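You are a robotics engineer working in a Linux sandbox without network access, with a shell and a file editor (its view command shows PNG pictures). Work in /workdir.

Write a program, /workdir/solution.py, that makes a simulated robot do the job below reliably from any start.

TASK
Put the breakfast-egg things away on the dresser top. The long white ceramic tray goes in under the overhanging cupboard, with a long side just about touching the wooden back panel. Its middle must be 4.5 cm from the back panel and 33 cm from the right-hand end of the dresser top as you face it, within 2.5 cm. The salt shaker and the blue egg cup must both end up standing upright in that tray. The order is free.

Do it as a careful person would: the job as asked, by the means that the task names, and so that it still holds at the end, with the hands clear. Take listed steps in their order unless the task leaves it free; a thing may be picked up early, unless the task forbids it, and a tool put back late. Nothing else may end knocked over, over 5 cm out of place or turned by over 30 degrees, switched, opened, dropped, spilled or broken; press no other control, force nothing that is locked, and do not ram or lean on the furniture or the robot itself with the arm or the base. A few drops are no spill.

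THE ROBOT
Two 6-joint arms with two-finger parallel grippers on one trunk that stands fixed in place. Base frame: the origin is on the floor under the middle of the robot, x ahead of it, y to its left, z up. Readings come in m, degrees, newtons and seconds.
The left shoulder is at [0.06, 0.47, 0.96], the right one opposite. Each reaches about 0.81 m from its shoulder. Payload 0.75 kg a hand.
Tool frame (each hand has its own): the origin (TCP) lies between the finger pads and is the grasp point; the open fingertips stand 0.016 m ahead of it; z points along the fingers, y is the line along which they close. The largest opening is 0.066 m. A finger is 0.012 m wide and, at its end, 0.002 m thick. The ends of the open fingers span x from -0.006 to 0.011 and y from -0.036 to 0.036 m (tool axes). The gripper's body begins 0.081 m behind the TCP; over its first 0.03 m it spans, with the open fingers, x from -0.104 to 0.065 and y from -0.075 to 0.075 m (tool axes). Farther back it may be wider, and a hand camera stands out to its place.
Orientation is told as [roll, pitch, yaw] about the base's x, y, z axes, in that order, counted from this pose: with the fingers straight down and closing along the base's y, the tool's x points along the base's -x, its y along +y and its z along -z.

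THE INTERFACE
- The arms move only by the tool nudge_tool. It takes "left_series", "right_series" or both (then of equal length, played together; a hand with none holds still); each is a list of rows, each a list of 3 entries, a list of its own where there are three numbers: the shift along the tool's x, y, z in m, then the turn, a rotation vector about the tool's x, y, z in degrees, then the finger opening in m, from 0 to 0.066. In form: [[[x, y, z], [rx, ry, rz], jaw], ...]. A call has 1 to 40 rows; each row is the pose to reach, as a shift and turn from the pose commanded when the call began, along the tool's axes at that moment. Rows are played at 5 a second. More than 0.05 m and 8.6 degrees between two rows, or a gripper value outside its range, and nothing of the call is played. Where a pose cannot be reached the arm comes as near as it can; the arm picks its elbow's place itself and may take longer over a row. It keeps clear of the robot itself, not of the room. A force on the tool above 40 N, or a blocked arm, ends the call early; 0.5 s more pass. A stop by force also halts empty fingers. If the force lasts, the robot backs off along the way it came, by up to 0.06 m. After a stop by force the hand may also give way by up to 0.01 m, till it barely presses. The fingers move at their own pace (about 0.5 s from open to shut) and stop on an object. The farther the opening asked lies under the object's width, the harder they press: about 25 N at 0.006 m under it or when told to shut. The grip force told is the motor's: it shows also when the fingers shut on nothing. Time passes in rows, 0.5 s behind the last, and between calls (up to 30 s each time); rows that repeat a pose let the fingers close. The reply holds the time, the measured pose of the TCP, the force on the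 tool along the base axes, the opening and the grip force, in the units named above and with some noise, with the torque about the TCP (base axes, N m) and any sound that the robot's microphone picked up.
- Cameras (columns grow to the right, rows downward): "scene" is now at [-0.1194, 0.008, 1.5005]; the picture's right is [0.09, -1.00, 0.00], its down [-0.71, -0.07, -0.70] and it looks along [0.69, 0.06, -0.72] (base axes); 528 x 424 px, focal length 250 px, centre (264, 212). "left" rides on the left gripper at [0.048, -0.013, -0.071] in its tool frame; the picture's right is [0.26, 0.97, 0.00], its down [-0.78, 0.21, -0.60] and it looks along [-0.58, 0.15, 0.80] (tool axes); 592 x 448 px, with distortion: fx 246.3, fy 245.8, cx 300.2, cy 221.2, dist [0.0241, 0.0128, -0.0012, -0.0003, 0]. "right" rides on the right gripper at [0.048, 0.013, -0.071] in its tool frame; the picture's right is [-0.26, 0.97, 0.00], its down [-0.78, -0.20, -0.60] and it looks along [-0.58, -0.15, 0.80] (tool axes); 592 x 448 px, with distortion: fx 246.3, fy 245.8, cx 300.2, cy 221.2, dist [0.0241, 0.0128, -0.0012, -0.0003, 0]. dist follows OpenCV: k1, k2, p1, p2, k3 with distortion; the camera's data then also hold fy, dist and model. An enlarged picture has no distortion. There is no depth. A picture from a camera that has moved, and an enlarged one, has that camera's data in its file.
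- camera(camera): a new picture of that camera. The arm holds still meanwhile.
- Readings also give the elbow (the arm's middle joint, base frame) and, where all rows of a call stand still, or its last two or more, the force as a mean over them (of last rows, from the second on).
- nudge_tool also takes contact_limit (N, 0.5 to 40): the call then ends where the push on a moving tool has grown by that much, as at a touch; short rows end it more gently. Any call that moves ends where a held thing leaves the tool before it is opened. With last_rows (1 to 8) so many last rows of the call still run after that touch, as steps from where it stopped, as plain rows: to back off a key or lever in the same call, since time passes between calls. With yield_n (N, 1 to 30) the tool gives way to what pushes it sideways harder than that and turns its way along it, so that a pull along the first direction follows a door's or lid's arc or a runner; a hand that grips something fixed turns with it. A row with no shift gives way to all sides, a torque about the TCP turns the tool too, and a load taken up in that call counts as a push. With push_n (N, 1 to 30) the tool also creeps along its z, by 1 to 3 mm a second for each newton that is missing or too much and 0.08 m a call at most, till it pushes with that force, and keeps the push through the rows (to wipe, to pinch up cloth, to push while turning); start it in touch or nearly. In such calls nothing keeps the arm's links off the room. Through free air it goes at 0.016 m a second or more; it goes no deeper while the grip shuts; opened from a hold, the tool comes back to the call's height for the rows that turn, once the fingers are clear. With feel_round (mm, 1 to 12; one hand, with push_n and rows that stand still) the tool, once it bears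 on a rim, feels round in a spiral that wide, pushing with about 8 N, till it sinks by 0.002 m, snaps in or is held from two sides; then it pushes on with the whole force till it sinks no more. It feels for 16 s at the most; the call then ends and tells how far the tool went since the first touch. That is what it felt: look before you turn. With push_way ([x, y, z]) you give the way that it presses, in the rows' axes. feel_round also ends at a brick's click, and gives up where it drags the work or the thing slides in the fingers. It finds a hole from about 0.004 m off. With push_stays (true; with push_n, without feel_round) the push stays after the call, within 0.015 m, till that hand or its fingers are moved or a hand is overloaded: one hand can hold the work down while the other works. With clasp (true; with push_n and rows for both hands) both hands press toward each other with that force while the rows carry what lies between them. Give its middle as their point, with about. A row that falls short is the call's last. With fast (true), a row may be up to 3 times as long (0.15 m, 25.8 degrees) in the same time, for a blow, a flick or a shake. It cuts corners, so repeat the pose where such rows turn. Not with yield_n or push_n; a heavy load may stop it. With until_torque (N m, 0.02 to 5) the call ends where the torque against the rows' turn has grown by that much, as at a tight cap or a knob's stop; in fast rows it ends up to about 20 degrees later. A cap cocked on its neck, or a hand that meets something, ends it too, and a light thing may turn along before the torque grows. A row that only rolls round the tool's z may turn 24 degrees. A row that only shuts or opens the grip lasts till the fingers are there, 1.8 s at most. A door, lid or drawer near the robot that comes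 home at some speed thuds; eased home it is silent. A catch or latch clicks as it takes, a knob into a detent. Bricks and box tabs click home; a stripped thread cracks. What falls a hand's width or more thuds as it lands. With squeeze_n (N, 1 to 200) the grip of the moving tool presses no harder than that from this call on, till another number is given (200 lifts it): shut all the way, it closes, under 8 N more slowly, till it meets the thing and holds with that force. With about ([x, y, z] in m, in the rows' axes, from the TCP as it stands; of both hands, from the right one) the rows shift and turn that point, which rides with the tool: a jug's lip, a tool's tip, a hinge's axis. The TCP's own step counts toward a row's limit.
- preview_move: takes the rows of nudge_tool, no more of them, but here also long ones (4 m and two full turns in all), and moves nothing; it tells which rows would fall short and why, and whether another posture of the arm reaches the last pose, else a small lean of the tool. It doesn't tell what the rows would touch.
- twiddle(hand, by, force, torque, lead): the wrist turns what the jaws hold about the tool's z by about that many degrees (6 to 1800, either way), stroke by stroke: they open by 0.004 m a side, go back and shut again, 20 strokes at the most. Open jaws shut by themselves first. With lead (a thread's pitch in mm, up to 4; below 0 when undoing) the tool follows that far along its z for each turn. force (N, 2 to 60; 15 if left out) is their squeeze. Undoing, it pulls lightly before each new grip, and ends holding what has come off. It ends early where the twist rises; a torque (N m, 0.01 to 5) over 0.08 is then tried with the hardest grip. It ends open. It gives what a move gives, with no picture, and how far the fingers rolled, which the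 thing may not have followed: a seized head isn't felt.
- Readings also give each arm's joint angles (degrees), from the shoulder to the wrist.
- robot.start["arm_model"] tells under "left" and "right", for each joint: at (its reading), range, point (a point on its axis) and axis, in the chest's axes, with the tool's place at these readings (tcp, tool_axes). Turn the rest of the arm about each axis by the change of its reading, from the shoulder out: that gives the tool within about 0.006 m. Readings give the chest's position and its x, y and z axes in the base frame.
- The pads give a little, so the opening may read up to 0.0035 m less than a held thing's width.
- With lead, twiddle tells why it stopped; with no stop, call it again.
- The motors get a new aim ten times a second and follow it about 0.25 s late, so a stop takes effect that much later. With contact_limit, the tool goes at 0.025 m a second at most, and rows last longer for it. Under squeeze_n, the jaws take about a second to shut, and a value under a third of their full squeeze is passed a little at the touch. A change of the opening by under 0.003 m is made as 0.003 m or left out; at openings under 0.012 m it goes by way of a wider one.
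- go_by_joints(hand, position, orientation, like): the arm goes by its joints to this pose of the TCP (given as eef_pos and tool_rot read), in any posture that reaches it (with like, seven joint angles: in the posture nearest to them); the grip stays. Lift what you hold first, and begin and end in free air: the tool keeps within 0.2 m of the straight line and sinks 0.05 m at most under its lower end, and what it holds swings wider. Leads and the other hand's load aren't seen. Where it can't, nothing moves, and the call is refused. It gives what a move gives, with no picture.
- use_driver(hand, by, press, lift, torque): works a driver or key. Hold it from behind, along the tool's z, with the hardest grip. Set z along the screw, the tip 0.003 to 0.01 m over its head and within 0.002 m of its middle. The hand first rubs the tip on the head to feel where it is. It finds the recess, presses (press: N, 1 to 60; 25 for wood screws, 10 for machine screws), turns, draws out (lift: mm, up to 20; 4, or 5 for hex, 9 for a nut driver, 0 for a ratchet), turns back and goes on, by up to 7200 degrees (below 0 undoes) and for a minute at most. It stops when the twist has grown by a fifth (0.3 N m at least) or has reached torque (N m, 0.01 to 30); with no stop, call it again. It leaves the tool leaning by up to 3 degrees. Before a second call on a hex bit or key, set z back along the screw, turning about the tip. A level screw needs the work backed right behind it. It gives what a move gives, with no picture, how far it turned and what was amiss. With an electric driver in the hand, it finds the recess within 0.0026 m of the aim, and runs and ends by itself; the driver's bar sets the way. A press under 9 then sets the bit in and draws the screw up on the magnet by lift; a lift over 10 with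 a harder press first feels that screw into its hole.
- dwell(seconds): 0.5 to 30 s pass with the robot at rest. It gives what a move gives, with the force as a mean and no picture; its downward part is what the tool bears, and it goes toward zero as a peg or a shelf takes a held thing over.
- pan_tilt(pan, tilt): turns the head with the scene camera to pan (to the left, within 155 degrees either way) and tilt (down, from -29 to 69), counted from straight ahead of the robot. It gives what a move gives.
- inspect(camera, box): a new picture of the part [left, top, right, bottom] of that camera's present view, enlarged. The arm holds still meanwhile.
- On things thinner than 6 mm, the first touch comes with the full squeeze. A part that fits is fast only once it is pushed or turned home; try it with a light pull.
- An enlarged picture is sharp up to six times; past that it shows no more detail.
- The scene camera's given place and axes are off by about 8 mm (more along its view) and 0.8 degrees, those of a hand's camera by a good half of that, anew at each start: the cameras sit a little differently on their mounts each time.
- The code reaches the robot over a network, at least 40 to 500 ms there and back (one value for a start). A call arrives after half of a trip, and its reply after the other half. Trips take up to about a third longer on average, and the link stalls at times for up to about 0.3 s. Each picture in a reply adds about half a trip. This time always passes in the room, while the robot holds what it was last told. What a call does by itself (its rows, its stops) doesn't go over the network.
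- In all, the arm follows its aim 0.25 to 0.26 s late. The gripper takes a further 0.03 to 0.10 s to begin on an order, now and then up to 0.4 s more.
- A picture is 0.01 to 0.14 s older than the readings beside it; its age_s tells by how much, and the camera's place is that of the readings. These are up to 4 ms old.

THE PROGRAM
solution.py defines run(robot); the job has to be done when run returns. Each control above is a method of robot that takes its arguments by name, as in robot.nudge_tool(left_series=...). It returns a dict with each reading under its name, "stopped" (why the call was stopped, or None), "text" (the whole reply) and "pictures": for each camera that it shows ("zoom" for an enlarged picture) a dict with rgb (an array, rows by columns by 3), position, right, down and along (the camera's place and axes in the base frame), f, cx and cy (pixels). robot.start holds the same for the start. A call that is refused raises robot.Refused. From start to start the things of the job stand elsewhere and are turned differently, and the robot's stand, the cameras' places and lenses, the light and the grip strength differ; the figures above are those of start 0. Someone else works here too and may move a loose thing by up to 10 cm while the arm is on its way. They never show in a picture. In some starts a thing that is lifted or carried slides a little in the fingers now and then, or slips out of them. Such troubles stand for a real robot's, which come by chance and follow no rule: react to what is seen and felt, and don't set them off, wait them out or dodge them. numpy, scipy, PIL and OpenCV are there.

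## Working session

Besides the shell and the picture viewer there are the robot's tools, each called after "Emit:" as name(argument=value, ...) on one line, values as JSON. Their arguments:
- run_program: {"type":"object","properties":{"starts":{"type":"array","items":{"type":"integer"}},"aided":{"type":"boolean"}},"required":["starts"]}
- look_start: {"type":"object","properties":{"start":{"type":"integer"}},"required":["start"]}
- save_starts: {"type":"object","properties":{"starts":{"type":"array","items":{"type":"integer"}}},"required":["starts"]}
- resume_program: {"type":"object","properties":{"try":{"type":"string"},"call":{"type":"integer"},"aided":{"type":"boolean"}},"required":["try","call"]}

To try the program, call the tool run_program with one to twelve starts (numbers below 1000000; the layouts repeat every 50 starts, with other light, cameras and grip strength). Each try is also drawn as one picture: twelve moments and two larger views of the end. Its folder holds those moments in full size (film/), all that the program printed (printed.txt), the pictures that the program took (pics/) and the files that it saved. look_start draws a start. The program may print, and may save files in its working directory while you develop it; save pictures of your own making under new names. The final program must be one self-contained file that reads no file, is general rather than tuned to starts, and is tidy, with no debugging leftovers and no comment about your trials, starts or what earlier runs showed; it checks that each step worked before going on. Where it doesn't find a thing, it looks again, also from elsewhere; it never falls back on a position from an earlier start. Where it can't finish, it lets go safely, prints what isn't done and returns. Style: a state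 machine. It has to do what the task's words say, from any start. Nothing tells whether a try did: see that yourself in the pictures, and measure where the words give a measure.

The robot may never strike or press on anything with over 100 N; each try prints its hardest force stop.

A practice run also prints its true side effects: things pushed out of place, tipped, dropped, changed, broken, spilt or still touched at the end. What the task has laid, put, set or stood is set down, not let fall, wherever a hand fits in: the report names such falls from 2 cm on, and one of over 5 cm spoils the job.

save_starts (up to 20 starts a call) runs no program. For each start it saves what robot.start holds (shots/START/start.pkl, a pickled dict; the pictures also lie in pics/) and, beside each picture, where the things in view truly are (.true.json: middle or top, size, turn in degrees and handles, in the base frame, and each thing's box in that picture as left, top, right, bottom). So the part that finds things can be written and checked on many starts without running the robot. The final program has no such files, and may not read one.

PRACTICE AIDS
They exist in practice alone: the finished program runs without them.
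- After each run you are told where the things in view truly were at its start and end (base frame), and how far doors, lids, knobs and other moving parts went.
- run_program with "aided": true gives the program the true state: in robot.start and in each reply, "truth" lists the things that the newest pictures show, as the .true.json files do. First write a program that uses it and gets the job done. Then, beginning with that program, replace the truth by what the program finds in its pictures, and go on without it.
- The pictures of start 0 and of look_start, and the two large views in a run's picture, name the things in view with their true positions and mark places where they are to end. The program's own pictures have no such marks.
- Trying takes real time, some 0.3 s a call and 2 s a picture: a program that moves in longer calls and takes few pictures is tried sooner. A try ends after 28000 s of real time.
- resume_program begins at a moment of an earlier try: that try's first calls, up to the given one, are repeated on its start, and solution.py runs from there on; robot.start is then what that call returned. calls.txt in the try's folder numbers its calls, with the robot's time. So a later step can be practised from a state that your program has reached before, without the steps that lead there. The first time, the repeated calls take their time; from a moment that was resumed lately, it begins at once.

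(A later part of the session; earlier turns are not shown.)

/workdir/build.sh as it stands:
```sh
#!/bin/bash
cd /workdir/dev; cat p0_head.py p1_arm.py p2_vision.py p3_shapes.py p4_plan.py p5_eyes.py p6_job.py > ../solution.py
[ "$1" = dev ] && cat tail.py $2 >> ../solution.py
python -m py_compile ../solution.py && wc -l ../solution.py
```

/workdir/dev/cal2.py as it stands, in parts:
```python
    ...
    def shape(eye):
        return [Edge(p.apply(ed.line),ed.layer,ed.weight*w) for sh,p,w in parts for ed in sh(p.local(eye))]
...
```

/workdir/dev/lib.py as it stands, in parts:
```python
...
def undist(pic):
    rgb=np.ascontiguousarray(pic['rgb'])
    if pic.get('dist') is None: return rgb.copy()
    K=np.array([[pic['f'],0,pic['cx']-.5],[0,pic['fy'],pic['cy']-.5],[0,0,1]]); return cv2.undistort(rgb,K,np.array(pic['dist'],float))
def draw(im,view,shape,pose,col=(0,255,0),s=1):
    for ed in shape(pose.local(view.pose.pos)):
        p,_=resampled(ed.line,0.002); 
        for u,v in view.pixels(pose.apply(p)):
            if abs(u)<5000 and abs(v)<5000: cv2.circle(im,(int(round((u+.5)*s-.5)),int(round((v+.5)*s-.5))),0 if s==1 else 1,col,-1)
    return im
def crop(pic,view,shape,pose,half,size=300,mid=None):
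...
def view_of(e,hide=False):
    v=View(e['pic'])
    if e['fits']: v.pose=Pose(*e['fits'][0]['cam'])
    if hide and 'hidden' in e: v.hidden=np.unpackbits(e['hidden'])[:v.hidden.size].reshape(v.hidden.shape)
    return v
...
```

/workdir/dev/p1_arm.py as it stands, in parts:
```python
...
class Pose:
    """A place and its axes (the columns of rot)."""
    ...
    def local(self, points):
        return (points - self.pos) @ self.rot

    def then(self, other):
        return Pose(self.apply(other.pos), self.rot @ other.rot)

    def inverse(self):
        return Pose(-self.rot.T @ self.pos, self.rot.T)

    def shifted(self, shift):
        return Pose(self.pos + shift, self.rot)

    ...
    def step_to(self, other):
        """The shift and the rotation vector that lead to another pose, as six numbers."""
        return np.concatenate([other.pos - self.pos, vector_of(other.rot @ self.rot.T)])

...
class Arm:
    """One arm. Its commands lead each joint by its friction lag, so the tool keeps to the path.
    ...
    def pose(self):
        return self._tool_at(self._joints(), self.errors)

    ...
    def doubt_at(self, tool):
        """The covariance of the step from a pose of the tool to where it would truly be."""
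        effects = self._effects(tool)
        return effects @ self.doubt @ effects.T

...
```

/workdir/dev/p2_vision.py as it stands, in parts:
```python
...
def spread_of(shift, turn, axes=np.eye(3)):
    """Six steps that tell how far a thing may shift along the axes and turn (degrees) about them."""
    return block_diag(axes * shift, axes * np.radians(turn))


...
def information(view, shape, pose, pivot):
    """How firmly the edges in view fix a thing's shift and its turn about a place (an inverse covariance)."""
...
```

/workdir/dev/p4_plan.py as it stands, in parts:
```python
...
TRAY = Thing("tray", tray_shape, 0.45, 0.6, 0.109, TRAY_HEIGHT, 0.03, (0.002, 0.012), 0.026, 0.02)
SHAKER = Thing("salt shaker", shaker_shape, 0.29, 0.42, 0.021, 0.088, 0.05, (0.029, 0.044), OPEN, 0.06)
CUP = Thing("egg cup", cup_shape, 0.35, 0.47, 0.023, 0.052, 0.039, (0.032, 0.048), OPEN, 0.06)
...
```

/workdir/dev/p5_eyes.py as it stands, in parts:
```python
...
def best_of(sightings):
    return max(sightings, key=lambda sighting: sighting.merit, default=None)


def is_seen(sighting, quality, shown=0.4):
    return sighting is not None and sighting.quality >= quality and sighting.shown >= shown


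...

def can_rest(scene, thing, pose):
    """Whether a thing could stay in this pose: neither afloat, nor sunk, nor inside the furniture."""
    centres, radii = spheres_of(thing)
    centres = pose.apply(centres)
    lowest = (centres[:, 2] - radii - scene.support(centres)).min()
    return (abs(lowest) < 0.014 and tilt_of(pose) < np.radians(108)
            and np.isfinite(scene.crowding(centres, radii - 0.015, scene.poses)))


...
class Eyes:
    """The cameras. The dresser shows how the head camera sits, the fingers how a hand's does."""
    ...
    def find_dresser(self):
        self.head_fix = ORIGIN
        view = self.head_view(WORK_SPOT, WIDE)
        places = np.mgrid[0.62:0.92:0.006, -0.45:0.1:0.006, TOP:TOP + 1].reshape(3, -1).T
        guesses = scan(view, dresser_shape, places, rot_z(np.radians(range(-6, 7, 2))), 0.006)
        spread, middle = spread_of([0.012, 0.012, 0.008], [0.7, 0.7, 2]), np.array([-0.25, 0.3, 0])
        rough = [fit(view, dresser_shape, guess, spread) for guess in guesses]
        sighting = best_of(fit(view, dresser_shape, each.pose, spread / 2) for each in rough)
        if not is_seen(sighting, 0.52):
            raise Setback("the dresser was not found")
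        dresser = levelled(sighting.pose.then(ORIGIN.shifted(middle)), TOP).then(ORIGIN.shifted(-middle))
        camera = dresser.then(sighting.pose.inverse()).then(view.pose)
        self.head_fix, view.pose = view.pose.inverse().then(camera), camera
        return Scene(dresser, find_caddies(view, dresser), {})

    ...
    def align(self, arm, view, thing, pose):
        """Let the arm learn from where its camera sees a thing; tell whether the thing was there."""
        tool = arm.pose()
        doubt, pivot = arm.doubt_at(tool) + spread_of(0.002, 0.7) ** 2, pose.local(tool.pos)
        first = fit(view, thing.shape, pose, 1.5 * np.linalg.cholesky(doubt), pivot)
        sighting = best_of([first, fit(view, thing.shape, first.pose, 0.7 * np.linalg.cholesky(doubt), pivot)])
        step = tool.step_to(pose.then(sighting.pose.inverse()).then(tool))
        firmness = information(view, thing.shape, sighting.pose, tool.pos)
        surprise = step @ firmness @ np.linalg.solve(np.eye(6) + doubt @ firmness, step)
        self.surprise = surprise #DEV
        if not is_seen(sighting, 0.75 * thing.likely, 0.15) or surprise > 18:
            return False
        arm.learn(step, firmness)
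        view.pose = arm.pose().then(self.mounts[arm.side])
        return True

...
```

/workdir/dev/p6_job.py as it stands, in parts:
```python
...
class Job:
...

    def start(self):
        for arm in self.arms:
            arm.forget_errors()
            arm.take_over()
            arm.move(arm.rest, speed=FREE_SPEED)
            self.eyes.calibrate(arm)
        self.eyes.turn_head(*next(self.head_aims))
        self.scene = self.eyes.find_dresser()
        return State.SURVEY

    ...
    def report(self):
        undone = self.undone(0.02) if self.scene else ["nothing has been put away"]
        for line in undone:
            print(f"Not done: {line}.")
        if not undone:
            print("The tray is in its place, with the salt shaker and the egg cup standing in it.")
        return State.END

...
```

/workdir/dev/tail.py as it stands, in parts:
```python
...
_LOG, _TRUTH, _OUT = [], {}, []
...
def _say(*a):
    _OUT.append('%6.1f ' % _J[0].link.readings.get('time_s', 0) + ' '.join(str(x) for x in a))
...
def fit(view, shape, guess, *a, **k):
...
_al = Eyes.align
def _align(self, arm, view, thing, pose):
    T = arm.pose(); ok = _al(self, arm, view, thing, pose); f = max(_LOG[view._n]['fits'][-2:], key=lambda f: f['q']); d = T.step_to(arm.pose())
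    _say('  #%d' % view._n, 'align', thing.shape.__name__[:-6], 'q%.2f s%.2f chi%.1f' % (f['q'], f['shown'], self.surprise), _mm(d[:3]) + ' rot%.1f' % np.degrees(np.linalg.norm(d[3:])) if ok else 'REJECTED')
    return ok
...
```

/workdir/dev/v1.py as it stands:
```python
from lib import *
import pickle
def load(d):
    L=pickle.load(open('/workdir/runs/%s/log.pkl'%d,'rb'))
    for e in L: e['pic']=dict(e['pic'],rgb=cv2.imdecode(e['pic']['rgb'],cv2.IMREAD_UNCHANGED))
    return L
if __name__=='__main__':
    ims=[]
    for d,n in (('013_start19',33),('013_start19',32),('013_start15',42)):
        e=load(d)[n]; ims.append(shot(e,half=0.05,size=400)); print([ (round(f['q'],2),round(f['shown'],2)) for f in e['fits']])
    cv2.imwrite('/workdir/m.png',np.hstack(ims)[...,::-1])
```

Emit:
run_program(starts=[13,14,17,51,52,56], aided=true)

```text
start 13: the program ran to its end; ended at 243 s after 163 calls; force stops 0; side effects: none; picture: runs/019_start13/film.png
truly, at the start (base frame, m): boiled potato dish middle [0.394, 0.165, 0.902], turned 0.0 degrees; dresser top top [0.536, 0.4, 0.89], turned -90.0 degrees; salt shaker middle [0.405, -0.148, 0.934], turned 25.0 degrees; egg cup middle [0.525, -0.062, 0.916], turned -3.0 degrees; wine glass middle [0.601, 0.242, 1.334], turned -104.0 degrees; wine glass middle [0.601, 0.133, 1.334], turned -103.0 degrees; wine glass middle [0.598, 0.34, 1.334], turned -95.0 degrees; wine glass middle [0.602, -0.068, 1.334], turned -81.0 degrees; wine glass middle [0.598, 0.032, 1.334], turned -77.0 degrees; right dresser drawer middle [0.476, 0.1, 0.774], slid to 0.0 (shut 0.0, open 0.272); tea caddy lid middle [0.647, 0.405, 0.995], turned to -0.0 degrees (shut 0.0, open 100.0)
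truly, at the end (base frame, m): boiled potato dish middle [0.72, 0.106, 0.902], turned 0.0 degrees; dresser top top [0.536, 0.4, 0.89], turned -90.0 degrees; salt shaker middle [0.719, 0.052, 0.939], turned 9.0 degrees; egg cup middle [0.726, 0.132, 0.921], turned 1.0 degrees; pasta caddy lid middle [0.647, 0.555, 1.015], turned to -0.0 degrees (shut 0.0, open 100.0); green coffee cup middle [0.591, 0.56, 1.292], turned -91.0 degrees; tea caddy lid middle [0.647, 0.405, 0.995], turned to -0.0 degrees (shut 0.0, open 100.0); left dresser drawer middle [0.476, 0.7, 0.774], slid to 0.0 (shut 0.0, open 0.272); pasta caddy middle [0.65, 0.555, 0.95], turned -90.0 degrees; tea caddy middle [0.65, 0.405, 0.94], turned -90.0 degrees; sugar caddy lid middle [0.647, 0.705, 0.995], turned to -0.0 degrees (shut 0.0, open 100.0)
truly, parts that move: right dresser drawer slides from 0 (shut) to 272 (open) mm: 0 at the start, 0 to 0 on the way, 0 at the end; tea caddy lid turns from 0 (shut) to 100 (open) degrees: -0 at the start, -0 to -0 on the way, -0 at the end; pasta caddy lid turns from 0 (shut) to 100 (open) degrees: -0 at the start, -0 to -0 on the way, -0 at the end; left dresser drawer slides from 0 (shut) to 272 (open) mm: 0 at the start, 0 to 0 on the way, 0 at the end; sugar caddy lid turns from 0 (shut) to 100 (open) degrees: -0 at the start, -0 to -0 on the way, -0 at the end
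CARRY: the egg cup is not in the fingers
The tray is in its place, with the salt shaker and the egg cup standing in it.

start 14: the program ran to its end; ended at 520 s after 318 calls; force stops 0; side effects: none; picture: runs/019_start14/film.png
truly, at the start (base frame, m): boiled potato dish middle [0.376, 0.132, 0.902], turned 0.0 degrees; dresser top top [0.536, 0.5, 0.89], turned -90.0 degrees; salt shaker middle [0.365, -0.048, 0.934], turned -173.0 degrees; egg cup middle [0.531, 0.076, 0.916], turned 129.0 degrees; right dresser drawer middle [0.476, 0.2, 0.774], slid to 0.0 (shut 0.0, open 0.272); wine glass middle [0.598, 0.132, 1.334], turned -77.0 degrees; wine glass middle [0.601, 0.232, 1.334], turned -103.0 degrees; wine glass middle [0.602, 0.032, 1.334], turned -81.0 degrees; wine glass middle [0.601, 0.342, 1.334], turned -104.0 degrees
truly, at the end (base frame, m): boiled potato dish middle [0.714, 0.203, 0.902], turned 1.0 degrees; dresser top top [0.536, 0.5, 0.89], turned -90.0 degrees; salt shaker middle [0.716, 0.146, 0.939], turned -165.0 degrees; egg cup middle [0.715, 0.228, 0.921], turned 74.0 degrees; tea caddy lid middle [0.647, 0.488, 0.995], turned to -0.0 degrees (shut 0.0, open 100.0); pasta caddy lid middle [0.647, 0.638, 1.015], turned to -0.0 degrees (shut 0.0, open 100.0); tea caddy middle [0.65, 0.488, 0.94], turned -90.0 degrees; wine glass middle [0.598, 0.44, 1.334], turned -95.0 degrees; pasta caddy middle [0.65, 0.638, 0.95], turned -90.0 degrees
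truly, parts that move: right dresser drawer slides from 0 (shut) to 272 (open) mm: 0 at the start, 0 to 0 on the way, 0 at the end; tea caddy lid turns from 0 (shut) to 100 (open) degrees: -0 at the start, -0 to -0 on the way, -0 at the end; pasta caddy lid turns from 0 (shut) to 100 (open) degrees: -0 at the start, -0 to -0 on the way, -0 at the end; sugar caddy lid turns from 0 (shut) to 100 (open) degrees: -0 at the start, -0 to -0 on the way, -0 at the end
CARRY: the egg cup is not in the fingers
APPROACH: the hand does not see the egg cup where it was
APPROACH: the hand does not see the egg cup where it was
START: the dresser was not found
The tray is in its place, with the salt shaker and the egg cup standing in it.

start 17: the program ran to its end; ended at 376 s after 195 calls; force stops 0; side effects: none; picture: runs/019_start17/film.png
truly, at the start (base frame, m): boiled potato dish middle [0.36, 0.062, 0.902], turned 0.0 degrees; dresser top top [0.536, 0.4, 0.89], turned -90.0 degrees; salt shaker middle [0.39, -0.154, 0.934], turned -171.0 degrees; egg cup middle [0.541, -0.094, 0.916], turned -13.0 degrees; right dresser drawer middle [0.476, 0.1, 0.774], slid to 0.0 (shut 0.0, open 0.272); wine glass middle [0.601, 0.132, 1.334], turned -103.0 degrees; wine glass middle [0.602, -0.068, 1.334], turned -81.0 degrees; wine glass middle [0.598, 0.032, 1.334], turned -77.0 degrees; wine glass middle [0.601, 0.242, 1.334], turned -104.0 degrees
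truly, at the end (base frame, m): boiled potato dish middle [0.723, 0.11, 0.902], turned 1.0 degrees; dresser top top [0.536, 0.4, 0.89], turned -90.0 degrees; salt shaker middle [0.723, 0.056, 0.939], turned -170.0 degrees; egg cup middle [0.723, 0.135, 0.921], turned -92.0 degrees; pasta caddy lid middle [0.647, 0.526, 1.015], turned to -0.0 degrees (shut 0.0, open 100.0); green coffee cup middle [0.592, 0.56, 1.292], turned -91.0 degrees; left dresser drawer middle [0.476, 0.7, 0.774], slid to 0.0 (shut 0.0, open 0.272); pasta caddy middle [0.65, 0.526, 0.95], turned -90.0 degrees; tea caddy lid middle [0.647, 0.376, 0.995], turned to -0.0 degrees (shut 0.0, open 100.0); sugar caddy lid middle [0.648, 0.676, 0.995], turned to -0.0 degrees (shut 0.0, open 100.0); tea caddy middle [0.65, 0.376, 0.94], turned -90.0 degrees; sugar caddy middle [0.65, 0.676, 0.94], turned -90.0 degrees
truly, parts that move: right dresser drawer slides from 0 (shut) to 272 (open) mm: 0 at the start, 0 to 0 on the way, 0 at the end; pasta caddy lid turns from 0 (shut) to 100 (open) degrees: -0 at the start, -0 to -0 on the way, -0 at the end; left dresser drawer slides from 0 (shut) to 272 (open) mm: 0 at the start, 0 to 0 on the way, 0 at the end; tea caddy lid turns from 0 (shut) to 100 (open) degrees: -0 at the start, -0 to -0 on the way, -0 at the end; sugar caddy lid turns from 0 (shut) to 100 (open) degrees: -0 at the start, -0 to -0 on the way, -0 at the end
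CARRY: the egg cup is not in the fingers
CARRY: the right arm was stopped in row 6 (right hand): the held thing left the tool; the commanded pose is now the measured one
The tray is in its place, with the salt shaker and the egg cup standing in it.

start 51: the program ran to its end; ended at 593 s after 308 calls; force stops 0; side effects: none; picture: runs/019_start51/film.png
truly, at the start (base frame, m): boiled potato dish middle [0.378, 0.188, 0.902], turned 0.0 degrees; dresser top top [0.536, 0.5, 0.89], turned -90.0 degrees; salt shaker middle [0.367, 0.036, 0.934], turned 21.0 degrees; egg cup middle [0.547, -0.055, 0.916], turned 48.0 degrees; wine glass middle [0.601, 0.233, 1.334], turned -103.0 degrees; wine glass middle [0.598, 0.132, 1.334], turned -77.0 degrees; wine glass middle [0.601, 0.342, 1.334], turned -104.0 degrees; wine glass middle [0.602, 0.032, 1.334], turned -81.0 degrees; right dresser drawer middle [0.476, 0.2, 0.774], slid to 0.0 (shut 0.0, open 0.272); wine glass middle [0.598, 0.44, 1.334], turned -95.0 degrees
truly, at the end (base frame, m): boiled potato dish middle [0.723, 0.211, 0.902], turned 0.0 degrees; dresser top top [0.536, 0.5, 0.89], turned -90.0 degrees; salt shaker middle [0.716, 0.151, 0.939], turned -56.0 degrees; egg cup middle [0.726, 0.235, 0.921], turned 44.0 degrees; tea caddy lid middle [0.596, 0.53, 0.995], turned to -0.0 degrees (shut 0.0, open 100.0); tea caddy middle [0.599, 0.53, 0.94], turned -90.0 degrees; pasta caddy lid middle [0.596, 0.68, 1.015], turned to -0.0 degrees (shut 0.0, open 100.0); pasta caddy middle [0.599, 0.68, 0.95], turned -90.0 degrees; green coffee cup middle [0.591, 0.66, 1.292], turned -91.0 degrees; wine glass middle [0.598, 0.44, 1.334], turned -95.0 degrees; ironing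 board middle [0.38, -0.762, 0.439], turned -90.0 degrees
truly, parts that move: right dresser drawer slides from 0 (shut) to 272 (open) mm: 0 at the start, 0 to 0 on the way, 0 at the end; tea caddy lid turns from 0 (shut) to 100 (open) degrees: -0 at the start, -0 to -0 on the way, -0 at the end; pasta caddy lid turns from 0 (shut) to 100 (open) degrees: -0 at the start, -0 to -0 on the way, -0 at the end
CARRY: the salt shaker is not in the fingers
APPROACH: the hand does not see the salt shaker where it was
APPROACH: the hand does not see the salt shaker where it was
APPROACH: the hand does not see the salt shaker where it was
APPROACH: the hand does not see the salt shaker where it was
APPROACH: the hand does not see the salt shaker where it was
APPROACH: the hand does not see the salt shaker where it was
APPROACH: the hand does not see the salt shaker where it was
The tray is in its place, with the salt shaker and the egg cup standing in it.

start 52: the program ran to its end; ended at 578 s after 387 calls; force stops 0; side effects: none; picture: runs/019_start52/film.png
truly, at the start (base frame, m): boiled potato dish middle [0.513, 0.057, 0.902], turned 0.0 degrees; dresser top top [0.536, 0.4, 0.89], turned -90.0 degrees; salt shaker middle [0.357, -0.082, 0.934], turned -154.0 degrees; egg cup middle [0.572, -0.112, 0.916], turned 83.0 degrees; flour caddy lid middle [0.648, 0.799, 1.045], turned to -0.0 degrees (shut 0.0, open 100.0); left dresser drawer middle [0.476, 0.7, 0.774], slid to 0.0 (shut 0.0, open 0.272); sugar caddy lid middle [0.647, 0.649, 0.995], turned to -0.0 degrees (shut 0.0, open 100.0); flour caddy middle [0.65, 0.799, 0.965], turned -90.0 degrees; saucer middle [0.634, 0.699, 1.274], turned -93.0 degrees; sugar caddy middle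 [0.65, 0.649, 0.94], turned -90.0 degrees; saucer middle [0.634, 0.699, 1.281], turned -93.0 degrees; saucer middle [0.634, 0.699, 1.288], turned -93.0 degrees; green coffee cup middle [0.591, 0.56, 1.292], turned -91.0 degrees; saucer middle [0.634, 0.699, 1.295], turned -93.0 degrees; pasta caddy lid middle [0.647, 0.499, 1.015], turned to -0.0 degrees (shut 0.0, open 100.0); dessert plate middle [0.657, 0.879, 1.275], turned -90.0 degrees
truly, at the end (base frame, m): boiled potato dish middle [0.722, 0.105, 0.902], turned 1.0 degrees; dresser top top [0.536, 0.4, 0.89], turned -90.0 degrees; salt shaker middle [0.722, 0.134, 0.939], turned -131.0 degrees; egg cup middle [0.724, 0.047, 0.921], turned -172.0 degrees; pasta caddy lid middle [0.647, 0.499, 1.015], turned to -0.0 degrees (shut 0.0, open 100.0); green coffee cup middle [0.591, 0.56, 1.292], turned -91.0 degrees; pasta caddy middle [0.65, 0.499, 0.95], turned -90.0 degrees; left dresser drawer middle [0.476, 0.7, 0.774], slid to 0.0 (shut 0.0, open 0.272); sugar caddy lid middle [0.647, 0.649, 0.995], turned to -0.0 degrees (shut 0.0, open 100.0); tea caddy lid middle [0.647, 0.349, 0.995], turned to -0.0 degrees (shut 0.0, open 100.0); sugar caddy middle [0.65, 0.649, 0.94], turned -90.0 degrees; tea caddy middle [0.65, 0.349, 0.94], turned -90.0 degrees
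truly, parts that move: flour caddy lid turns from 0 (shut) to 100 (open) degrees: -0 at the start, -0 to -0 on the way, -0 at the end; left dresser drawer slides from 0 (shut) to 272 (open) mm: 0 at the start, 0 to 0 on the way, 0 at the end; sugar caddy lid turns from 0 (shut) to 100 (open) degrees: -0 at the start, -0 to -0 on the way, -0 at the end; pasta caddy lid turns from 0 (shut) to 100 (open) degrees: -0 at the start, -0 to -0 on the way, -0 at the end; tea caddy lid turns from 0 (shut) to 100 (open) degrees: -0 at the start, -0 to -0 on the way, -0 at the end; right dresser drawer slides from 0 (shut) to 272 (open) mm: 0 at the start, 0 to 0 on the way, 0 at the end
CARRY: the egg cup is not in the fingers
CHOOSE: no safe move was found
CHOOSE: no safe move was found
SLIDE: the egg cup is no longer where it was
SLIDE: the egg cup is no longer where it was
CHOOSE: no safe move was found
SLIDE: the egg cup is no longer where it was
APPROACH: the hand does not see the egg cup where it was
APPROACH: the hand does not see the tray where it was
The egg cup has slid in the fingers.
REROUTE: no place for the egg cup was found
The tray is in its place, with the salt shaker and the egg cup standing in it.

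start 56: the program ran to its end; ended at 232 s after 173 calls; force stops 0; side effects: none; picture: runs/019_start56/film.png
truly, at the start (base frame, m): boiled potato dish middle [0.453, 0.193, 0.902], turned 0.0 degrees; dresser top top [0.536, 0.4, 0.89], turned -90.0 degrees; salt shaker middle [0.403, 0.039, 0.934], turned -46.0 degrees; egg cup middle [0.453, -0.075, 0.916], turned 53.0 degrees; wine glass middle [0.601, 0.242, 1.334], turned -104.0 degrees; wine glass middle [0.601, 0.132, 1.334], turned -103.0 degrees; right dresser drawer middle [0.476, 0.1, 0.774], slid to 0.0 (shut 0.0, open 0.272); wine glass middle [0.598, 0.34, 1.334], turned -95.0 degrees; tea caddy lid middle [0.58, 0.43, 0.995], turned to -0.0 degrees (shut 0.0, open 100.0); wine glass middle [0.598, 0.032, 1.334], turned -77.0 degrees; wine glass middle [0.602, -0.068, 1.334], turned -81.0 degrees; tea caddy middle [0.583, 0.43, 0.94], turned -90.0 degrees
truly, at the end (base frame, m): boiled potato dish middle [0.722, 0.104, 0.902], turned 1.0 degrees; dresser top top [0.536, 0.4, 0.89], turned -90.0 degrees; salt shaker middle [0.723, 0.128, 0.939], turned -26.0 degrees; egg cup middle [0.722, 0.05, 0.921], turned 145.0 degrees; pasta caddy lid middle [0.58, 0.58, 1.015], turned to -0.0 degrees (shut 0.0, open 100.0); tea caddy lid middle [0.58, 0.43, 0.995], turned to -0.0 degrees (shut 0.0, open 100.0); pasta caddy middle [0.583, 0.58, 0.95], turned -90.0 degrees; tea caddy middle [0.583, 0.43, 0.94], turned -90.0 degrees; green coffee cup middle [0.592, 0.56, 1.292], turned -91.0 degrees; sugar caddy lid middle [0.581, 0.73, 0.995], turned to -0.0 degrees (shut 0.0, open 100.0); sugar caddy middle [0.583, 0.73, 0.94], turned -90.0 degrees; left dresser drawer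 middle [0.476, 0.7, 0.774], slid to 0.0 (shut 0.0, open 0.272)
truly, parts that move: right dresser drawer slides from 0 (shut) to 272 (open) mm: 0 at the start, 0 to 0 on the way, 0 at the end; tea caddy lid turns from 0 (shut) to 100 (open) degrees: -0 at the start, -0 to -0 on the way, -0 at the end; pasta caddy lid turns from 0 (shut) to 100 (open) degrees: -0 at the start, -0 to -0 on the way, -0 at the end; sugar caddy lid turns from 0 (shut) to 100 (open) degrees: -0 at the start, -0 to -0 on the way, -0 at the end; left dresser drawer slides from 0 (shut) to 272 (open) mm: 0 at the start, 0 to 0 on the way, 0 at the end
APPROACH: the hand does not see the egg cup where it was
CARRY: the egg cup is not in the fingers
The tray is in its place, with the salt shaker and the egg cup standing in it.
```

```bash
cd /workdir && grep -E "dresser|SETBACK|PLAN|REJECT| = tray" runs/019_start14/dev.txt | cut -c1-120 | uniq -f1 | tail -22; echo; grep -E "dresser|PLAN|REJECT| = salt" runs/019_start51/dev.txt | cut -c1-120 | sed -n 4,30p
```

```text
 128.2   = tray [-393.1 255.8 12.5] tilt0 yaw0.1 err [-0.1 0.3 0.5] trueyaw 0.0
 128.2   PLAN egg cup/l p75 az-77>0 n4 [449.4 100.1 913.0] c5.2 cpu8
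 192.6   = tray [-393.0 255.9 12.5] tilt0 yaw0.1 err [-0.0 0.4 0.5] trueyaw 0.0
 192.6   PLAN egg cup/l p79 az-51>-75 n5 [361.5 166.4 895.0] c3.1 cpu14
 221.3   #75 align cup q0.24 s1.00 chi14.4 REJECTED
 221.3 SETBACK the hand does not see the egg cup where it was
 233.0   = tray [-393.0 255.9 12.5] tilt0 yaw0.2 err [-0.0 0.4 0.5] trueyaw 0.0
 233.0   PLAN egg cup/l p86 az16>-75 n5 [361.5 166.3 895.0] c2.2 cpu1
 248.9   #86 align cup q0.25 s1.00 chi4.0 REJECTED
 248.9 SETBACK the hand does not see the egg cup where it was
 268.1 SETBACK the dresser was not found
 268.1   = tray [-387.6 258.3 12.5] tilt0 yaw-0.0 err [5.4 2.8 0.5] trueyaw 0.0
 268.1   PLAN tray/l p45 az-90>-90 n3 [470.1 284.0 890.0] c2.5 cpu6
 328.5   = tray [-286.0 395.5 12.5] tilt0 yaw-0.3 err [6.0 4.0 0.5] trueyaw 0.0
 328.5   PLAN tray/l p45 az-91>-90 n2 [505.1 283.8 890.0] c0.8 cpu2
 369.1   = tray [-249.9 401.8 12.5] tilt0 yaw-0.3 err [6.1 4.3 0.5] trueyaw 0.0
 369.1   PLAN tray/l p52 az-1>-0 n2 [575.1 283.5 890.0] c1.2 cpu8
 412.6   = tray [-181.1 402.0 12.5] tilt0 yaw-0.1 err [6.9 4.5 0.5] trueyaw 0.0
 412.6   PLAN egg cup/l p41 az-87>-32 n6 [574.1 311.6 895.0] c2.1 cpu1
 481.9   = tray [-181.2 401.9 12.5] tilt0 yaw-0.3 err [6.8 4.4 0.5] trueyaw 0.0
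 481.9   PLAN tray/l p52 az-1>-0 n3 [709.8 213.0 890.0] c2.2 cpu0
 519.2   = tray [-45.0 330.2 12.5] tilt0 yaw0.6 err [6.0 4.7 0.5] trueyaw 1.0

  53.4   = salt shaker [-338.9 131.1 19.8] tilt88 yaw-110.8 err [-3.9 -2.4 0.8] trueyaw 165.0
  53.4   PLAN salt shaker/r p57 az69>32 n5 [385.8 135.2 895.0] c2.0 cpu4
  70.5   #31 align shaker q0.16 s1.00 chi3.1 REJECTED
  79.8   = salt shaker [-338.4 131.2 19.4] tilt88 yaw-110.9 err [-3.4 -2.3 0.4] trueyaw 165.0
  79.8   PLAN salt shaker/r p47 az69>62 n5 [385.8 135.1 895.0] c2.0 cpu3
  96.6   #44 align shaker q0.19 s1.00 chi3.0 REJECTED
 111.8   dresser [776.8 -128.8 890.0] 0.14 q0.61 caddies [-215.0 600.0]
 111.8   = salt shaker [-338.1 132.0 20.3] tilt89 yaw-109.6 err [-3.1 -1.5 1.3] trueyaw 165.0
 111.8   PLAN salt shaker/r p56 az71>76 n5 [388.7 131.4 895.0] c2.2 cpu40
 153.7   #60 align shaker q0.33 s1.00 chi30.1 REJECTED
 160.8   = salt shaker [-338.0 131.8 19.8] tilt89 yaw-109.8 err [-3.0 -1.7 0.8] trueyaw 165.0
 160.8   PLAN salt shaker/r p46 az70>76 n5 [388.8 131.5 895.0] c2.6 cpu37
 201.4   #71 align shaker q0.35 s1.00 chi21.7 REJECTED
 209.1   = salt shaker [-337.8 131.7 19.6] tilt88 yaw-110.3 err [-2.8 -1.8 0.6] trueyaw 165.0
 209.1   PLAN salt shaker/r p54 az91>31 n5 [388.6 131.4 895.0] c2.6 cpu38
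 252.0   #82 align shaker q0.11 s1.00 chi11.3 REJECTED
 267.9   dresser [780.1 -120.2 890.0] 0.13 q0.64 caddies [-215.0 605.0]
 267.9   = salt shaker [-338.4 133.0 20.3] tilt89 yaw-109.8 err [-3.4 -0.5 1.3] trueyaw 165.0
 267.9   PLAN salt shaker/r p62 az41>31 n5 [392.1 141.5 895.0] c2.6 cpu37
 311.5   #98 align shaker q0.20 s0.29 chi26.2 REJECTED
 320.4   = salt shaker [-337.9 132.7 19.7] tilt89 yaw-110.7 err [-2.9 -0.8 0.7] trueyaw 165.0
 320.4   PLAN salt shaker/r p44 az55>61 n5 [391.9 141.3 895.0] c3.9 cpu36
 369.6   #112 align shaker q0.18 s1.00 chi6.7 REJECTED
 380.2   = salt shaker [-337.7 132.5 19.7] tilt88 yaw-111.2 err [-2.7 -1.0 0.7] trueyaw 165.0
 380.2   PLAN salt shaker/r p67 az69>31 n5 [392.1 141.4 895.0] c2.4 cpu34
 475.6   = salt shaker [-395.4 260.2 49.0] tilt0 yaw-0.1 err [-1.4 -1.3 0.0] trueyaw -56.0
 475.6   PLAN egg cup/l p34 az-61>-67 n5 [392.4 223.2 895.0] c3.3 cpu10
```

```bash
cd /workdir && grep -h dresser runs/01[3-9]_*/dev.txt | grep -o " q0\.[0-9]*" | sort | uniq -c | tr '\n' ' '; cd dev; cat > v2.py <<'E'
from v1 import *
L=load('019_start51'); ims=[]
for n in (31,44,60,71,82,112):
    e=L[n]; f=max(e['fits'],key=lambda f:f['q']); v=view_of(e); P=Pose(*f['pose'])
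    print(n,(1000*P.local(v.pose.pos)).round(),round(f['q'],2))
    ims.append(crop(e['pic'],v,shaker_shape,P,0.05,300,[0,0,0.045]))
L=load('019_start14')
for e in L:
    if e['tag']=='start' and e['cam']=='scene' and e['fits']: print('dresser',[round(float(f['q']),2) for f in e['fits']]); last=e
f=max(last['fits'],key=lambda f:f['q']); v=view_of(last); a=draw(undist(last['pic']),v,dresser_shape,Pose(*f['pose'])); a=cv2.resize(a,(a.shape[1]*600//a.shape[0],600))[:,:380+0*a.shape[1]] if 0 else cv2.resize(a,(600*a.shape[1]//a.shape[0],600))
cv2.imwrite('/workdir/m.png',np.hstack([np.vstack([np.hstack(ims[:3]),np.hstack(ims[3:])]),a[:,150:]])[...,::-1])
E
python v2.py
```

```text
      1  q0.61       3  q0.62       3  q0.63       4  q0.64       5  q0.66       9  q0.67       9  q0.68       3  q0.69 31 [-195.   19.  142.] 0.16
44 [-183.   21.  182.] 0.19
60 [-131.   -2.  265.] 0.33
71 [-116.  -16.  294.] 0.35
82 [-177.   96.  143.] 0.11
112 [-138.  -28.  106.] 0.18
dresser [0.63, 0.44, 0.63, 0.63, 0.44, 0.63]
dresser [0.48, 0.36, 0.49, 0.49, 0.36, 0.49]
```

View /workdir/m.png

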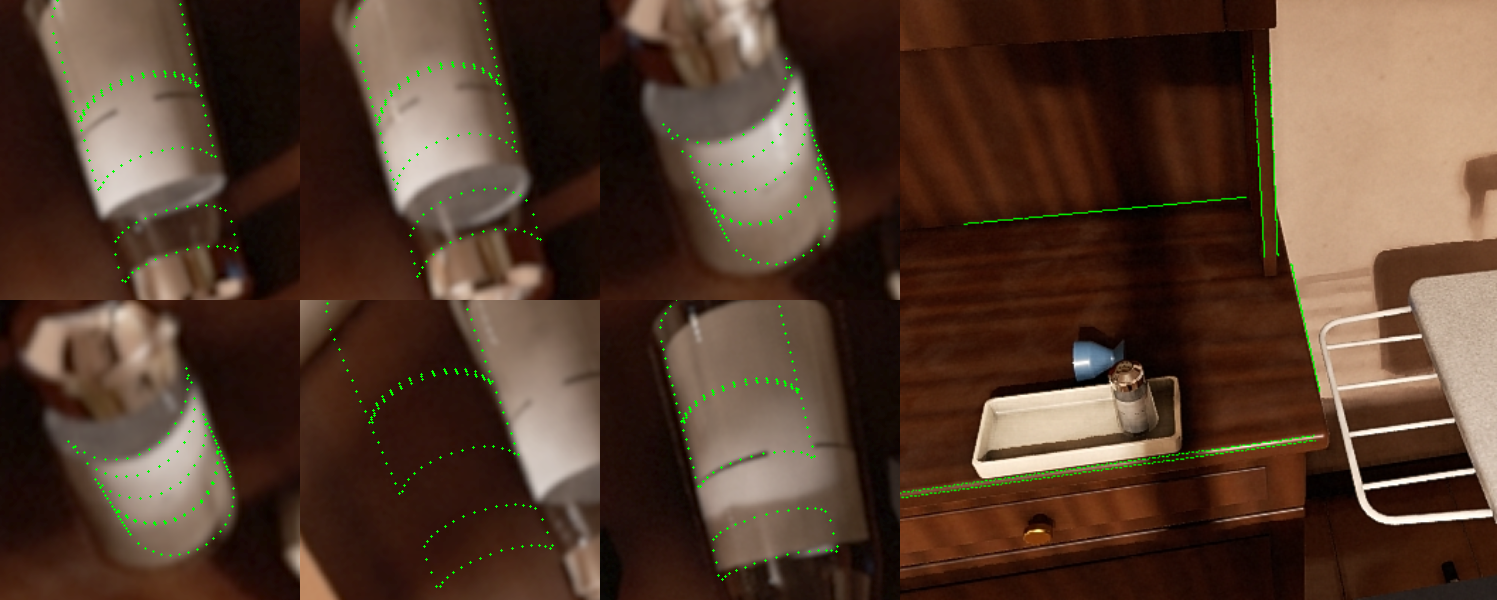

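```bash
cd /workdir && python - <<'E'
p='dev/p5_eyes.py'; s=open(p).read()
s=s.replace("""        first = fit(view, thing.shape, pose, 1.5 * np.linalg.cholesky(doubt), pivot)
        sighting = best_of([first, fit(view, thing.shape, first.pose, 0.7 * np.linalg.cholesky(doubt), pivot)])
""","""        sighting = wide_fit(view, thing, pose, np.linalg.cholesky(doubt), pivot)
""")
s=s.replace("""def can_rest(""",'''def wide_fit(view, thing, guess, spread, pivot):
    """Fit a thing that may be well off the guess; unless it is surely found, begin at places round it too."""
    sightings = [fit(view, thing.shape, guess, 1.5 * spread, pivot)]
    if not is_seen(sightings[0], thing.sure, 0.15):
        lever = guess.rot @ (thing.grip_point - pivot)
        play = np.linalg.norm(spread[:3] + np.cross(spread[3:].T, lever).T, 2)
        for across in itertools.product((-play, 0, play), repeat=2):
            sightings.append(fit(view, thing.shape, guess.shifted(view.pose.rot[:, :2] @ across), 0.6 * spread, pivot))
    return best_of([*sightings, fit(view, thing.shape, best_of(sightings).pose, 0.7 * spread, pivot)])


def can_rest(''')
s=s.replace("is_seen(sighting, 0.52)","is_seen(sighting, 0.48)")
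open(p,'w').write(s)
p='dev/p6_job.py'; s=open(p).read()
s=s.replace("""    def start(self):
        for arm""","""    def start(self):
        self.scene = None
        for arm""")
s=s.replace("""["nothing has been put away"]""","""["the dresser was not found"]""")
open(p,'w').write(s)
p='dev/tail.py'; s=open(p).read()
s=s.replace("f = max(_LOG[view._n]['fits'][-2:], key=lambda f: f['q'])","f = max(_LOG[view._n]['fits'][k0:], key=lambda f: f['q'])").replace("    T = arm.pose(); ok = _al(","    k0 = len(_LOG[view._n]['fits']); T = arm.pose(); ok = _al(")
open(p,'w').write(s)
E
cd dev; cat > v2.py <<'E'
from v1 import *
import time
ims=[]
for d,ns,t in (('019_start51',(31,44,60,71,82,98,112),SHAKER),('019_start14',(75,86),CUP),('013_start7',(32,),CUP)):
  L=load(d)
  for n in ns:
    e=L[n]; v=view_of(e,True); ref=[x for x in L if x['cam']==e['cam'] and x['tag']=='start'][0]; f=ref['fits'][0]
    T=v.pose.then(Pose(*f['pose']).inverse().then(Pose(*f['cam'])).inverse()); pose=Pose(*e['fits'][0]['guess'])
    arm=Arm(None,e['cam']); doubt=arm.doubt_at(T)+spread_of(0.002,0.7)**2; t0=time.time()
    s=wide_fit(v,t,pose,np.linalg.cholesky(doubt),pose.local(T.pos))
    step=T.step_to(pose.then(s.pose.inverse()).then(T)); I=information(v,t.shape,s.pose,T.pos); chi=step@I@np.linalg.solve(np.eye(6)+doubt@I,step)
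    print(d,n,'q%.2f chi%.1f'%(s.quality,chi),(1000*step[:3]).round(),np.degrees(step[3:]).round(),'%.1fs'%(time.time()-t0))
    ims.append(crop(e['pic'],v,t.shape,s.pose,0.05,240,[0,0,t.height/2]))
cv2.imwrite('/workdir/m.png',np.vstack([np.hstack(ims[:5]),np.hstack(ims[5:])])[...,::-1])
E
python v2.py
```

```text
019_start51 31 q0.33 chi4.5 [ 0.  4. -5.] [-3. -1. -5.] 0.9s
019_start51 44 q0.31 chi6.3 [-2.  7. -9.] [-3.  2. -4.] 0.9s
019_start51 60 q0.30 chi24.4 [-11. -57.   9.] [ 3.  4. -8.] 0.8s
019_start51 71 q0.35 chi21.9 [-19. -52.  -3.] [ 3.  4. -7.] 0.8s
019_start51 82 q0.31 chi7.6 [  5.  -7. -14.] [-4.  4. -5.] 1.0s
019_start51 98 q0.35 chi1.5 [17.  5.  2.] [ 0. -0. -2.] 1.0s
019_start51 112 q0.19 chi5.0 [-5. -4. 15.] [ 5.  0. -1.] 0.9s
019_start14 75 q0.25 chi1.5 [-11.   3.  -2.] [-0. -2. -1.] 0.8s
019_start14 86 q0.25 chi4.1 [-17.   5.  -3.] [ 1.  3. -5.] 0.8s
013_start7 32 q0.53 chi41.1 [-70. -30.  -2.] [ 1. -1. -4.] 0.8s
```

View /workdir/m.png

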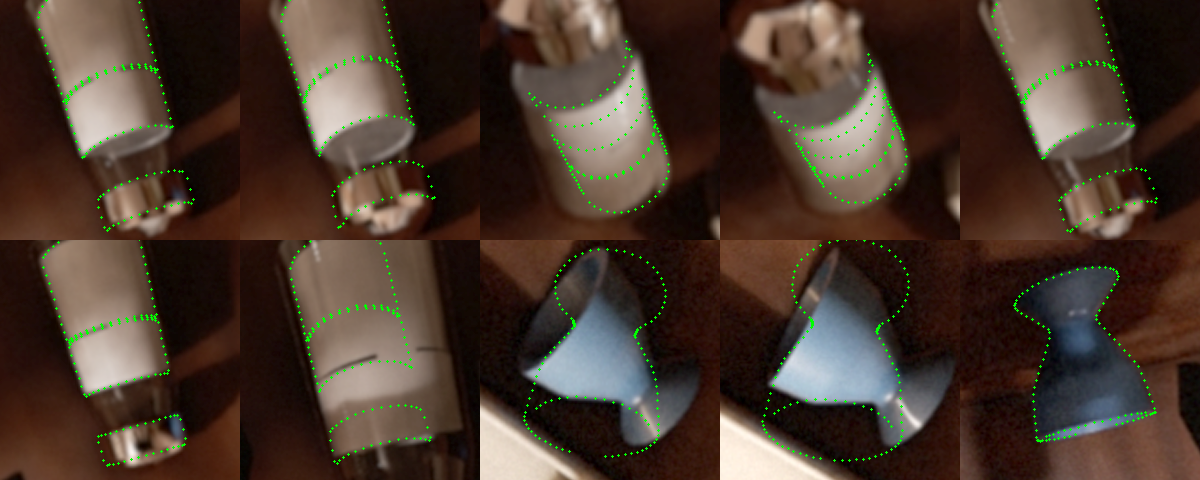

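```bash
cd /workdir && python - <<'E'
p='dev/p5_eyes.py'; s=open(p).read()
s=s.replace("""        if not is_seen(sighting, 0.75 * thing.likely, 0.15) or surprise > 18:
""","""        shaded = np.linalg.norm(pivot - thing.grip_point) < 0.07
        if not is_seen(sighting, thing.likely * (0.7 if shaded else 0.95), 0.15) or surprise > 18:
""")
open(p,'w').write(s)
E
cat > dev/patch3.py <<'E'
_loc0 = Eyes.locate
_blind = {}
def _locate(self, scene, thing):
    want = [SHAKER, CUP, TRAY][int(1e4 * self.link.robot.start['left_eef_pos'][1]) % 3]
    if thing is want and not _blind:
        _blind[1] = 1; _say('BLIND', thing.name); return None
    return _loc0(self, scene, thing)
Eyes.locate = _locate
E
./build.sh dev patch3.py
```

```text
1658 ../solution.py
```

Emit:
run_program(starts=[53,55,59,62], aided=true)

```text
start 53: the program ran to its end; ended at 196 s after 129 calls; force stops 0; side effects: none; picture: runs/020_start53/film.png
truly, at the start (base frame, m): boiled potato dish middle [0.398, 0.033, 0.902], turned 0.0 degrees; dresser top top [0.536, 0.4, 0.89], turned -90.0 degrees; salt shaker middle [0.402, -0.152, 0.934], turned -1.0 degrees; egg cup middle [0.569, -0.112, 0.916], turned -138.0 degrees; right dresser drawer middle [0.476, 0.1, 0.774], slid to 0.0 (shut 0.0, open 0.272); wine glass middle [0.602, -0.068, 1.334], turned -81.0 degrees; wine glass middle [0.598, 0.032, 1.334], turned -77.0 degrees; wine glass middle [0.601, 0.132, 1.334], turned -103.0 degrees; wine glass middle [0.601, 0.242, 1.334], turned -104.0 degrees
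truly, at the end (base frame, m): boiled potato dish middle [0.724, 0.109, 0.902], turned 0.0 degrees; dresser top top [0.536, 0.4, 0.89], turned -90.0 degrees; salt shaker middle [0.724, 0.055, 0.939], turned 9.0 degrees; egg cup middle [0.726, 0.138, 0.921], turned -116.0 degrees; pasta caddy lid middle [0.647, 0.522, 1.015], turned to -0.0 degrees (shut 0.0, open 100.0); green coffee cup middle [0.592, 0.56, 1.292], turned -91.0 degrees; left dresser drawer middle [0.476, 0.7, 0.774], slid to 0.0 (shut 0.0, open 0.272); pasta caddy middle [0.65, 0.522, 0.95], turned -90.0 degrees; sugar caddy lid middle [0.648, 0.672, 0.995], turned to -0.0 degrees (shut 0.0, open 100.0); tea caddy lid middle [0.647, 0.372, 0.995], turned to -0.0 degrees (shut 0.0, open 100.0); sugar caddy middle [0.65, 0.672, 0.94], turned -90.0 degrees; tea caddy middle [0.65, 0.372, 0.94], turned -90.0 degrees; saucer middle [0.634, 0.699, 1.274], turned -93.0 degrees
truly, parts that move: right dresser drawer slides from 0 (shut) to 272 (open) mm: 0 at the start, 0 to 0 on the way, 0 at the end; pasta caddy lid turns from 0 (shut) to 100 (open) degrees: -0 at the start, -0 to -0 on the way, -0 at the end; left dresser drawer slides from 0 (shut) to 272 (open) mm: 0 at the start, 0 to 0 on the way, 0 at the end; sugar caddy lid turns from 0 (shut) to 100 (open) degrees: -0 at the start, -0 to -0 on the way, -0 at the end; tea caddy lid turns from 0 (shut) to 100 (open) degrees: -0 at the start, -0 to -0 on the way, -0 at the end
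APPROACH: the egg cup is no longer where it was
The tray is in its place, with the salt shaker and the egg cup standing in it.

start 55: the program ran to its end; ended at 189 s after 124 calls; force stops 0; side effects: none; picture: runs/020_start55/film.png
truly, at the start (base frame, m): boiled potato dish middle [0.637, 0.063, 0.902], turned 0.0 degrees; dresser top top [0.536, 0.4, 0.89], turned -90.0 degrees; salt shaker middle [0.396, -0.113, 0.934], turned 171.0 degrees; egg cup middle [0.52, 0.01, 0.916], turned -158.0 degrees; right dresser drawer middle [0.476, 0.1, 0.774], slid to 0.0 (shut 0.0, open 0.272); wine glass middle [0.601, 0.132, 1.334], turned -103.0 degrees; wine glass middle [0.601, 0.242, 1.334], turned -104.0 degrees; wine glass middle [0.602, -0.068, 1.334], turned -81.0 degrees; wine glass middle [0.598, 0.032, 1.334], turned -77.0 degrees; wine glass middle [0.598, 0.34, 1.334], turned -95.0 degrees
truly, at the end (base frame, m): boiled potato dish middle [0.723, 0.107, 0.902], turned 0.0 degrees; dresser top top [0.536, 0.4, 0.89], turned -90.0 degrees; salt shaker middle [0.723, 0.133, 0.939], turned -180.0 degrees; egg cup middle [0.722, 0.053, 0.921], turned -167.0 degrees; green coffee cup middle [0.592, 0.56, 1.292], turned -91.0 degrees; left dresser drawer middle [0.476, 0.7, 0.774], slid to 0.0 (shut 0.0, open 0.272); pasta caddy lid middle [0.694, 0.58, 1.015], turned to -0.0 degrees (shut 0.0, open 100.0); tea caddy lid middle [0.694, 0.43, 0.995], turned to -0.0 degrees (shut 0.0, open 100.0); pasta caddy middle [0.697, 0.58, 0.95], turned -90.0 degrees; saucer middle [0.634, 0.699, 1.274], turned -93.0 degrees; green coffee cup middle [0.669, 0.562, 1.292], turned -94.0 degrees; saucer middle [0.634, 0.699, 1.281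], turned -93.0 degrees; wine glass middle [0.598, 0.34, 1.334], turned -95.0 degrees; tea caddy middle [0.697, 0.43, 0.94], turned -90.0 degrees; saucer middle [0.634, 0.699, 1.288], turned -93.0 degrees
truly, parts that move: right dresser drawer slides from 0 (shut) to 272 (open) mm: 0 at the start, 0 to 0 on the way, 0 at the end; left dresser drawer slides from 0 (shut) to 272 (open) mm: 0 at the start, 0 to 0 on the way, 0 at the end; pasta caddy lid turns from 0 (shut) to 100 (open) degrees: -0 at the start, -0 to -0 on the way, -0 at the end; tea caddy lid turns from 0 (shut) to 100 (open) degrees: -0 at the start, -0 to -0 on the way, -0 at the end
APPROACH: the egg cup is no longer where it was
The tray is in its place, with the salt shaker and the egg cup standing in it.

start 59: the program ran to its end; ended at 212 s after 130 calls; force stops 0; side effects: none; picture: runs/020_start59/film.png
truly, at the start (base frame, m): boiled potato dish middle [0.489, 0.057, 0.902], turned 0.0 degrees; dresser top top [0.536, 0.4, 0.89], turned -90.0 degrees; salt shaker middle [0.365, -0.003, 0.934], turned 62.0 degrees; egg cup middle [0.472, -0.088, 0.916], turned -15.0 degrees; wine glass middle [0.601, 0.133, 1.334], turned -103.0 degrees; wine glass middle [0.601, 0.242, 1.334], turned -104.0 degrees; wine glass middle [0.598, 0.032, 1.334], turned -77.0 degrees; wine glass middle [0.598, 0.34, 1.334], turned -95.0 degrees; wine glass middle [0.602, -0.068, 1.334], turned -81.0 degrees; right dresser drawer middle [0.476, 0.1, 0.774], slid to 0.0 (shut 0.0, open 0.272); tea caddy lid middle [0.647, 0.366, 0.995], turned to -0.0 degrees (shut 0.0, open 100.0); tea caddy middle [0.65, 0.366, 0.94], turned -90.0 degrees
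truly, at the end (base frame, m): boiled potato dish middle [0.722, 0.106, 0.902], turned 1.0 degrees; dresser top top [0.536, 0.4, 0.89], turned -90.0 degrees; salt shaker middle [0.724, 0.131, 0.939], turned 77.0 degrees; egg cup middle [0.724, 0.053, 0.921], turned -25.0 degrees; pasta caddy lid middle [0.647, 0.516, 1.015], turned to -0.0 degrees (shut 0.0, open 100.0); green coffee cup middle [0.591, 0.56, 1.292], turned -91.0 degrees; left dresser drawer middle [0.476, 0.7, 0.774], slid to 0.0 (shut 0.0, open 0.272); pasta caddy middle [0.65, 0.516, 0.95], turned -90.0 degrees; sugar caddy lid middle [0.647, 0.666, 0.995], turned to -0.0 degrees (shut 0.0, open 100.0); tea caddy lid middle [0.647, 0.366, 0.995], turned to -0.0 degrees (shut 0.0, open 100.0); sugar caddy middle [0.65, 0.666, 0.94], turned -90.0 degrees
truly, parts that move: right dresser drawer slides from 0 (shut) to 272 (open) mm: 0 at the start, 0 to 0 on the way, 0 at the end; tea caddy lid turns from 0 (shut) to 100 (open) degrees: -0 at the start, -0 to -0 on the way, -0 at the end; pasta caddy lid turns from 0 (shut) to 100 (open) degrees: -0 at the start, -0 to -0 on the way, -0 at the end; left dresser drawer slides from 0 (shut) to 272 (open) mm: 0 at the start, 0 to 0 on the way, 0 at the end; sugar caddy lid turns from 0 (shut) to 100 (open) degrees: -0 at the start, -0 to -0 on the way, -0 at the end
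APPROACH: the egg cup is no longer where it was
The tray is in its place, with the salt shaker and the egg cup standing in it.

start 62: the program ran to its end; ended at 192 s after 123 calls; force stops 0; side effects: none; picture: runs/020_start62/film.png
truly, at the start (base frame, m): boiled potato dish middle [0.408, 0.039, 0.902], turned 0.0 degrees; dresser top top [0.536, 0.4, 0.89], turned -90.0 degrees; salt shaker middle [0.351, -0.158, 0.934], turned 130.0 degrees; egg cup middle [0.551, -0.07, 0.916], turned -121.0 degrees; wine glass middle [0.602, -0.068, 1.334], turned -81.0 degrees; right dresser drawer middle [0.476, 0.1, 0.774], slid to 0.0 (shut 0.0, open 0.272); wine glass middle [0.598, 0.032, 1.334], turned -77.0 degrees; wine glass middle [0.601, 0.132, 1.334], turned -103.0 degrees; wine glass middle [0.601, 0.242, 1.334], turned -104.0 degrees
truly, at the end (base frame, m): boiled potato dish middle [0.722, 0.107, 0.902], turned 1.0 degrees; dresser top top [0.536, 0.4, 0.89], turned -90.0 degrees; salt shaker middle [0.72, 0.054, 0.939], turned 121.0 degrees; egg cup middle [0.72, 0.133, 0.921], turned -117.0 degrees; pasta caddy lid middle [0.579, 0.58, 1.015], turned to -0.0 degrees (shut 0.0, open 100.0); tea caddy lid middle [0.579, 0.43, 0.995], turned to -0.0 degrees (shut 0.0, open 100.0); pasta caddy middle [0.582, 0.58, 0.95], turned -90.0 degrees; tea caddy middle [0.582, 0.43, 0.94], turned -90.0 degrees; sugar caddy lid middle [0.58, 0.73, 0.995], turned to -0.0 degrees (shut 0.0, open 100.0); green coffee cup middle [0.592, 0.56, 1.292], turned -91.0 degrees; sugar caddy middle [0.582, 0.73, 0.94], turned -90.0 degrees; left dresser drawer middle [0.476, 0.7, 0.774], slid to 0.0 (shut 0.0, open 0.272); saucer middle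 [0.634, 0.699, 1.274], turned -93.0 degrees; saucer middle [0.634, 0.699, 1.281], turned -93.0 degrees
truly, parts that move: right dresser drawer slides from 0 (shut) to 272 (open) mm: 0 at the start, 0 to 0 on the way, 0 at the end; pasta caddy lid turns from 0 (shut) to 100 (open) degrees: -0 at the start, -0 to -0 on the way, -0 at the end; tea caddy lid turns from 0 (shut) to 100 (open) degrees: -0 at the start, -0 to -0 on the way, -0 at the end; sugar caddy lid turns from 0 (shut) to 100 (open) degrees: -0 at the start, -0 to -0 on the way, -0 at the end; left dresser drawer slides from 0 (shut) to 272 (open) mm: 0 at the start, 0 to 0 on the way, 0 at the end
The tray is in its place, with the salt shaker and the egg cup standing in it.
```

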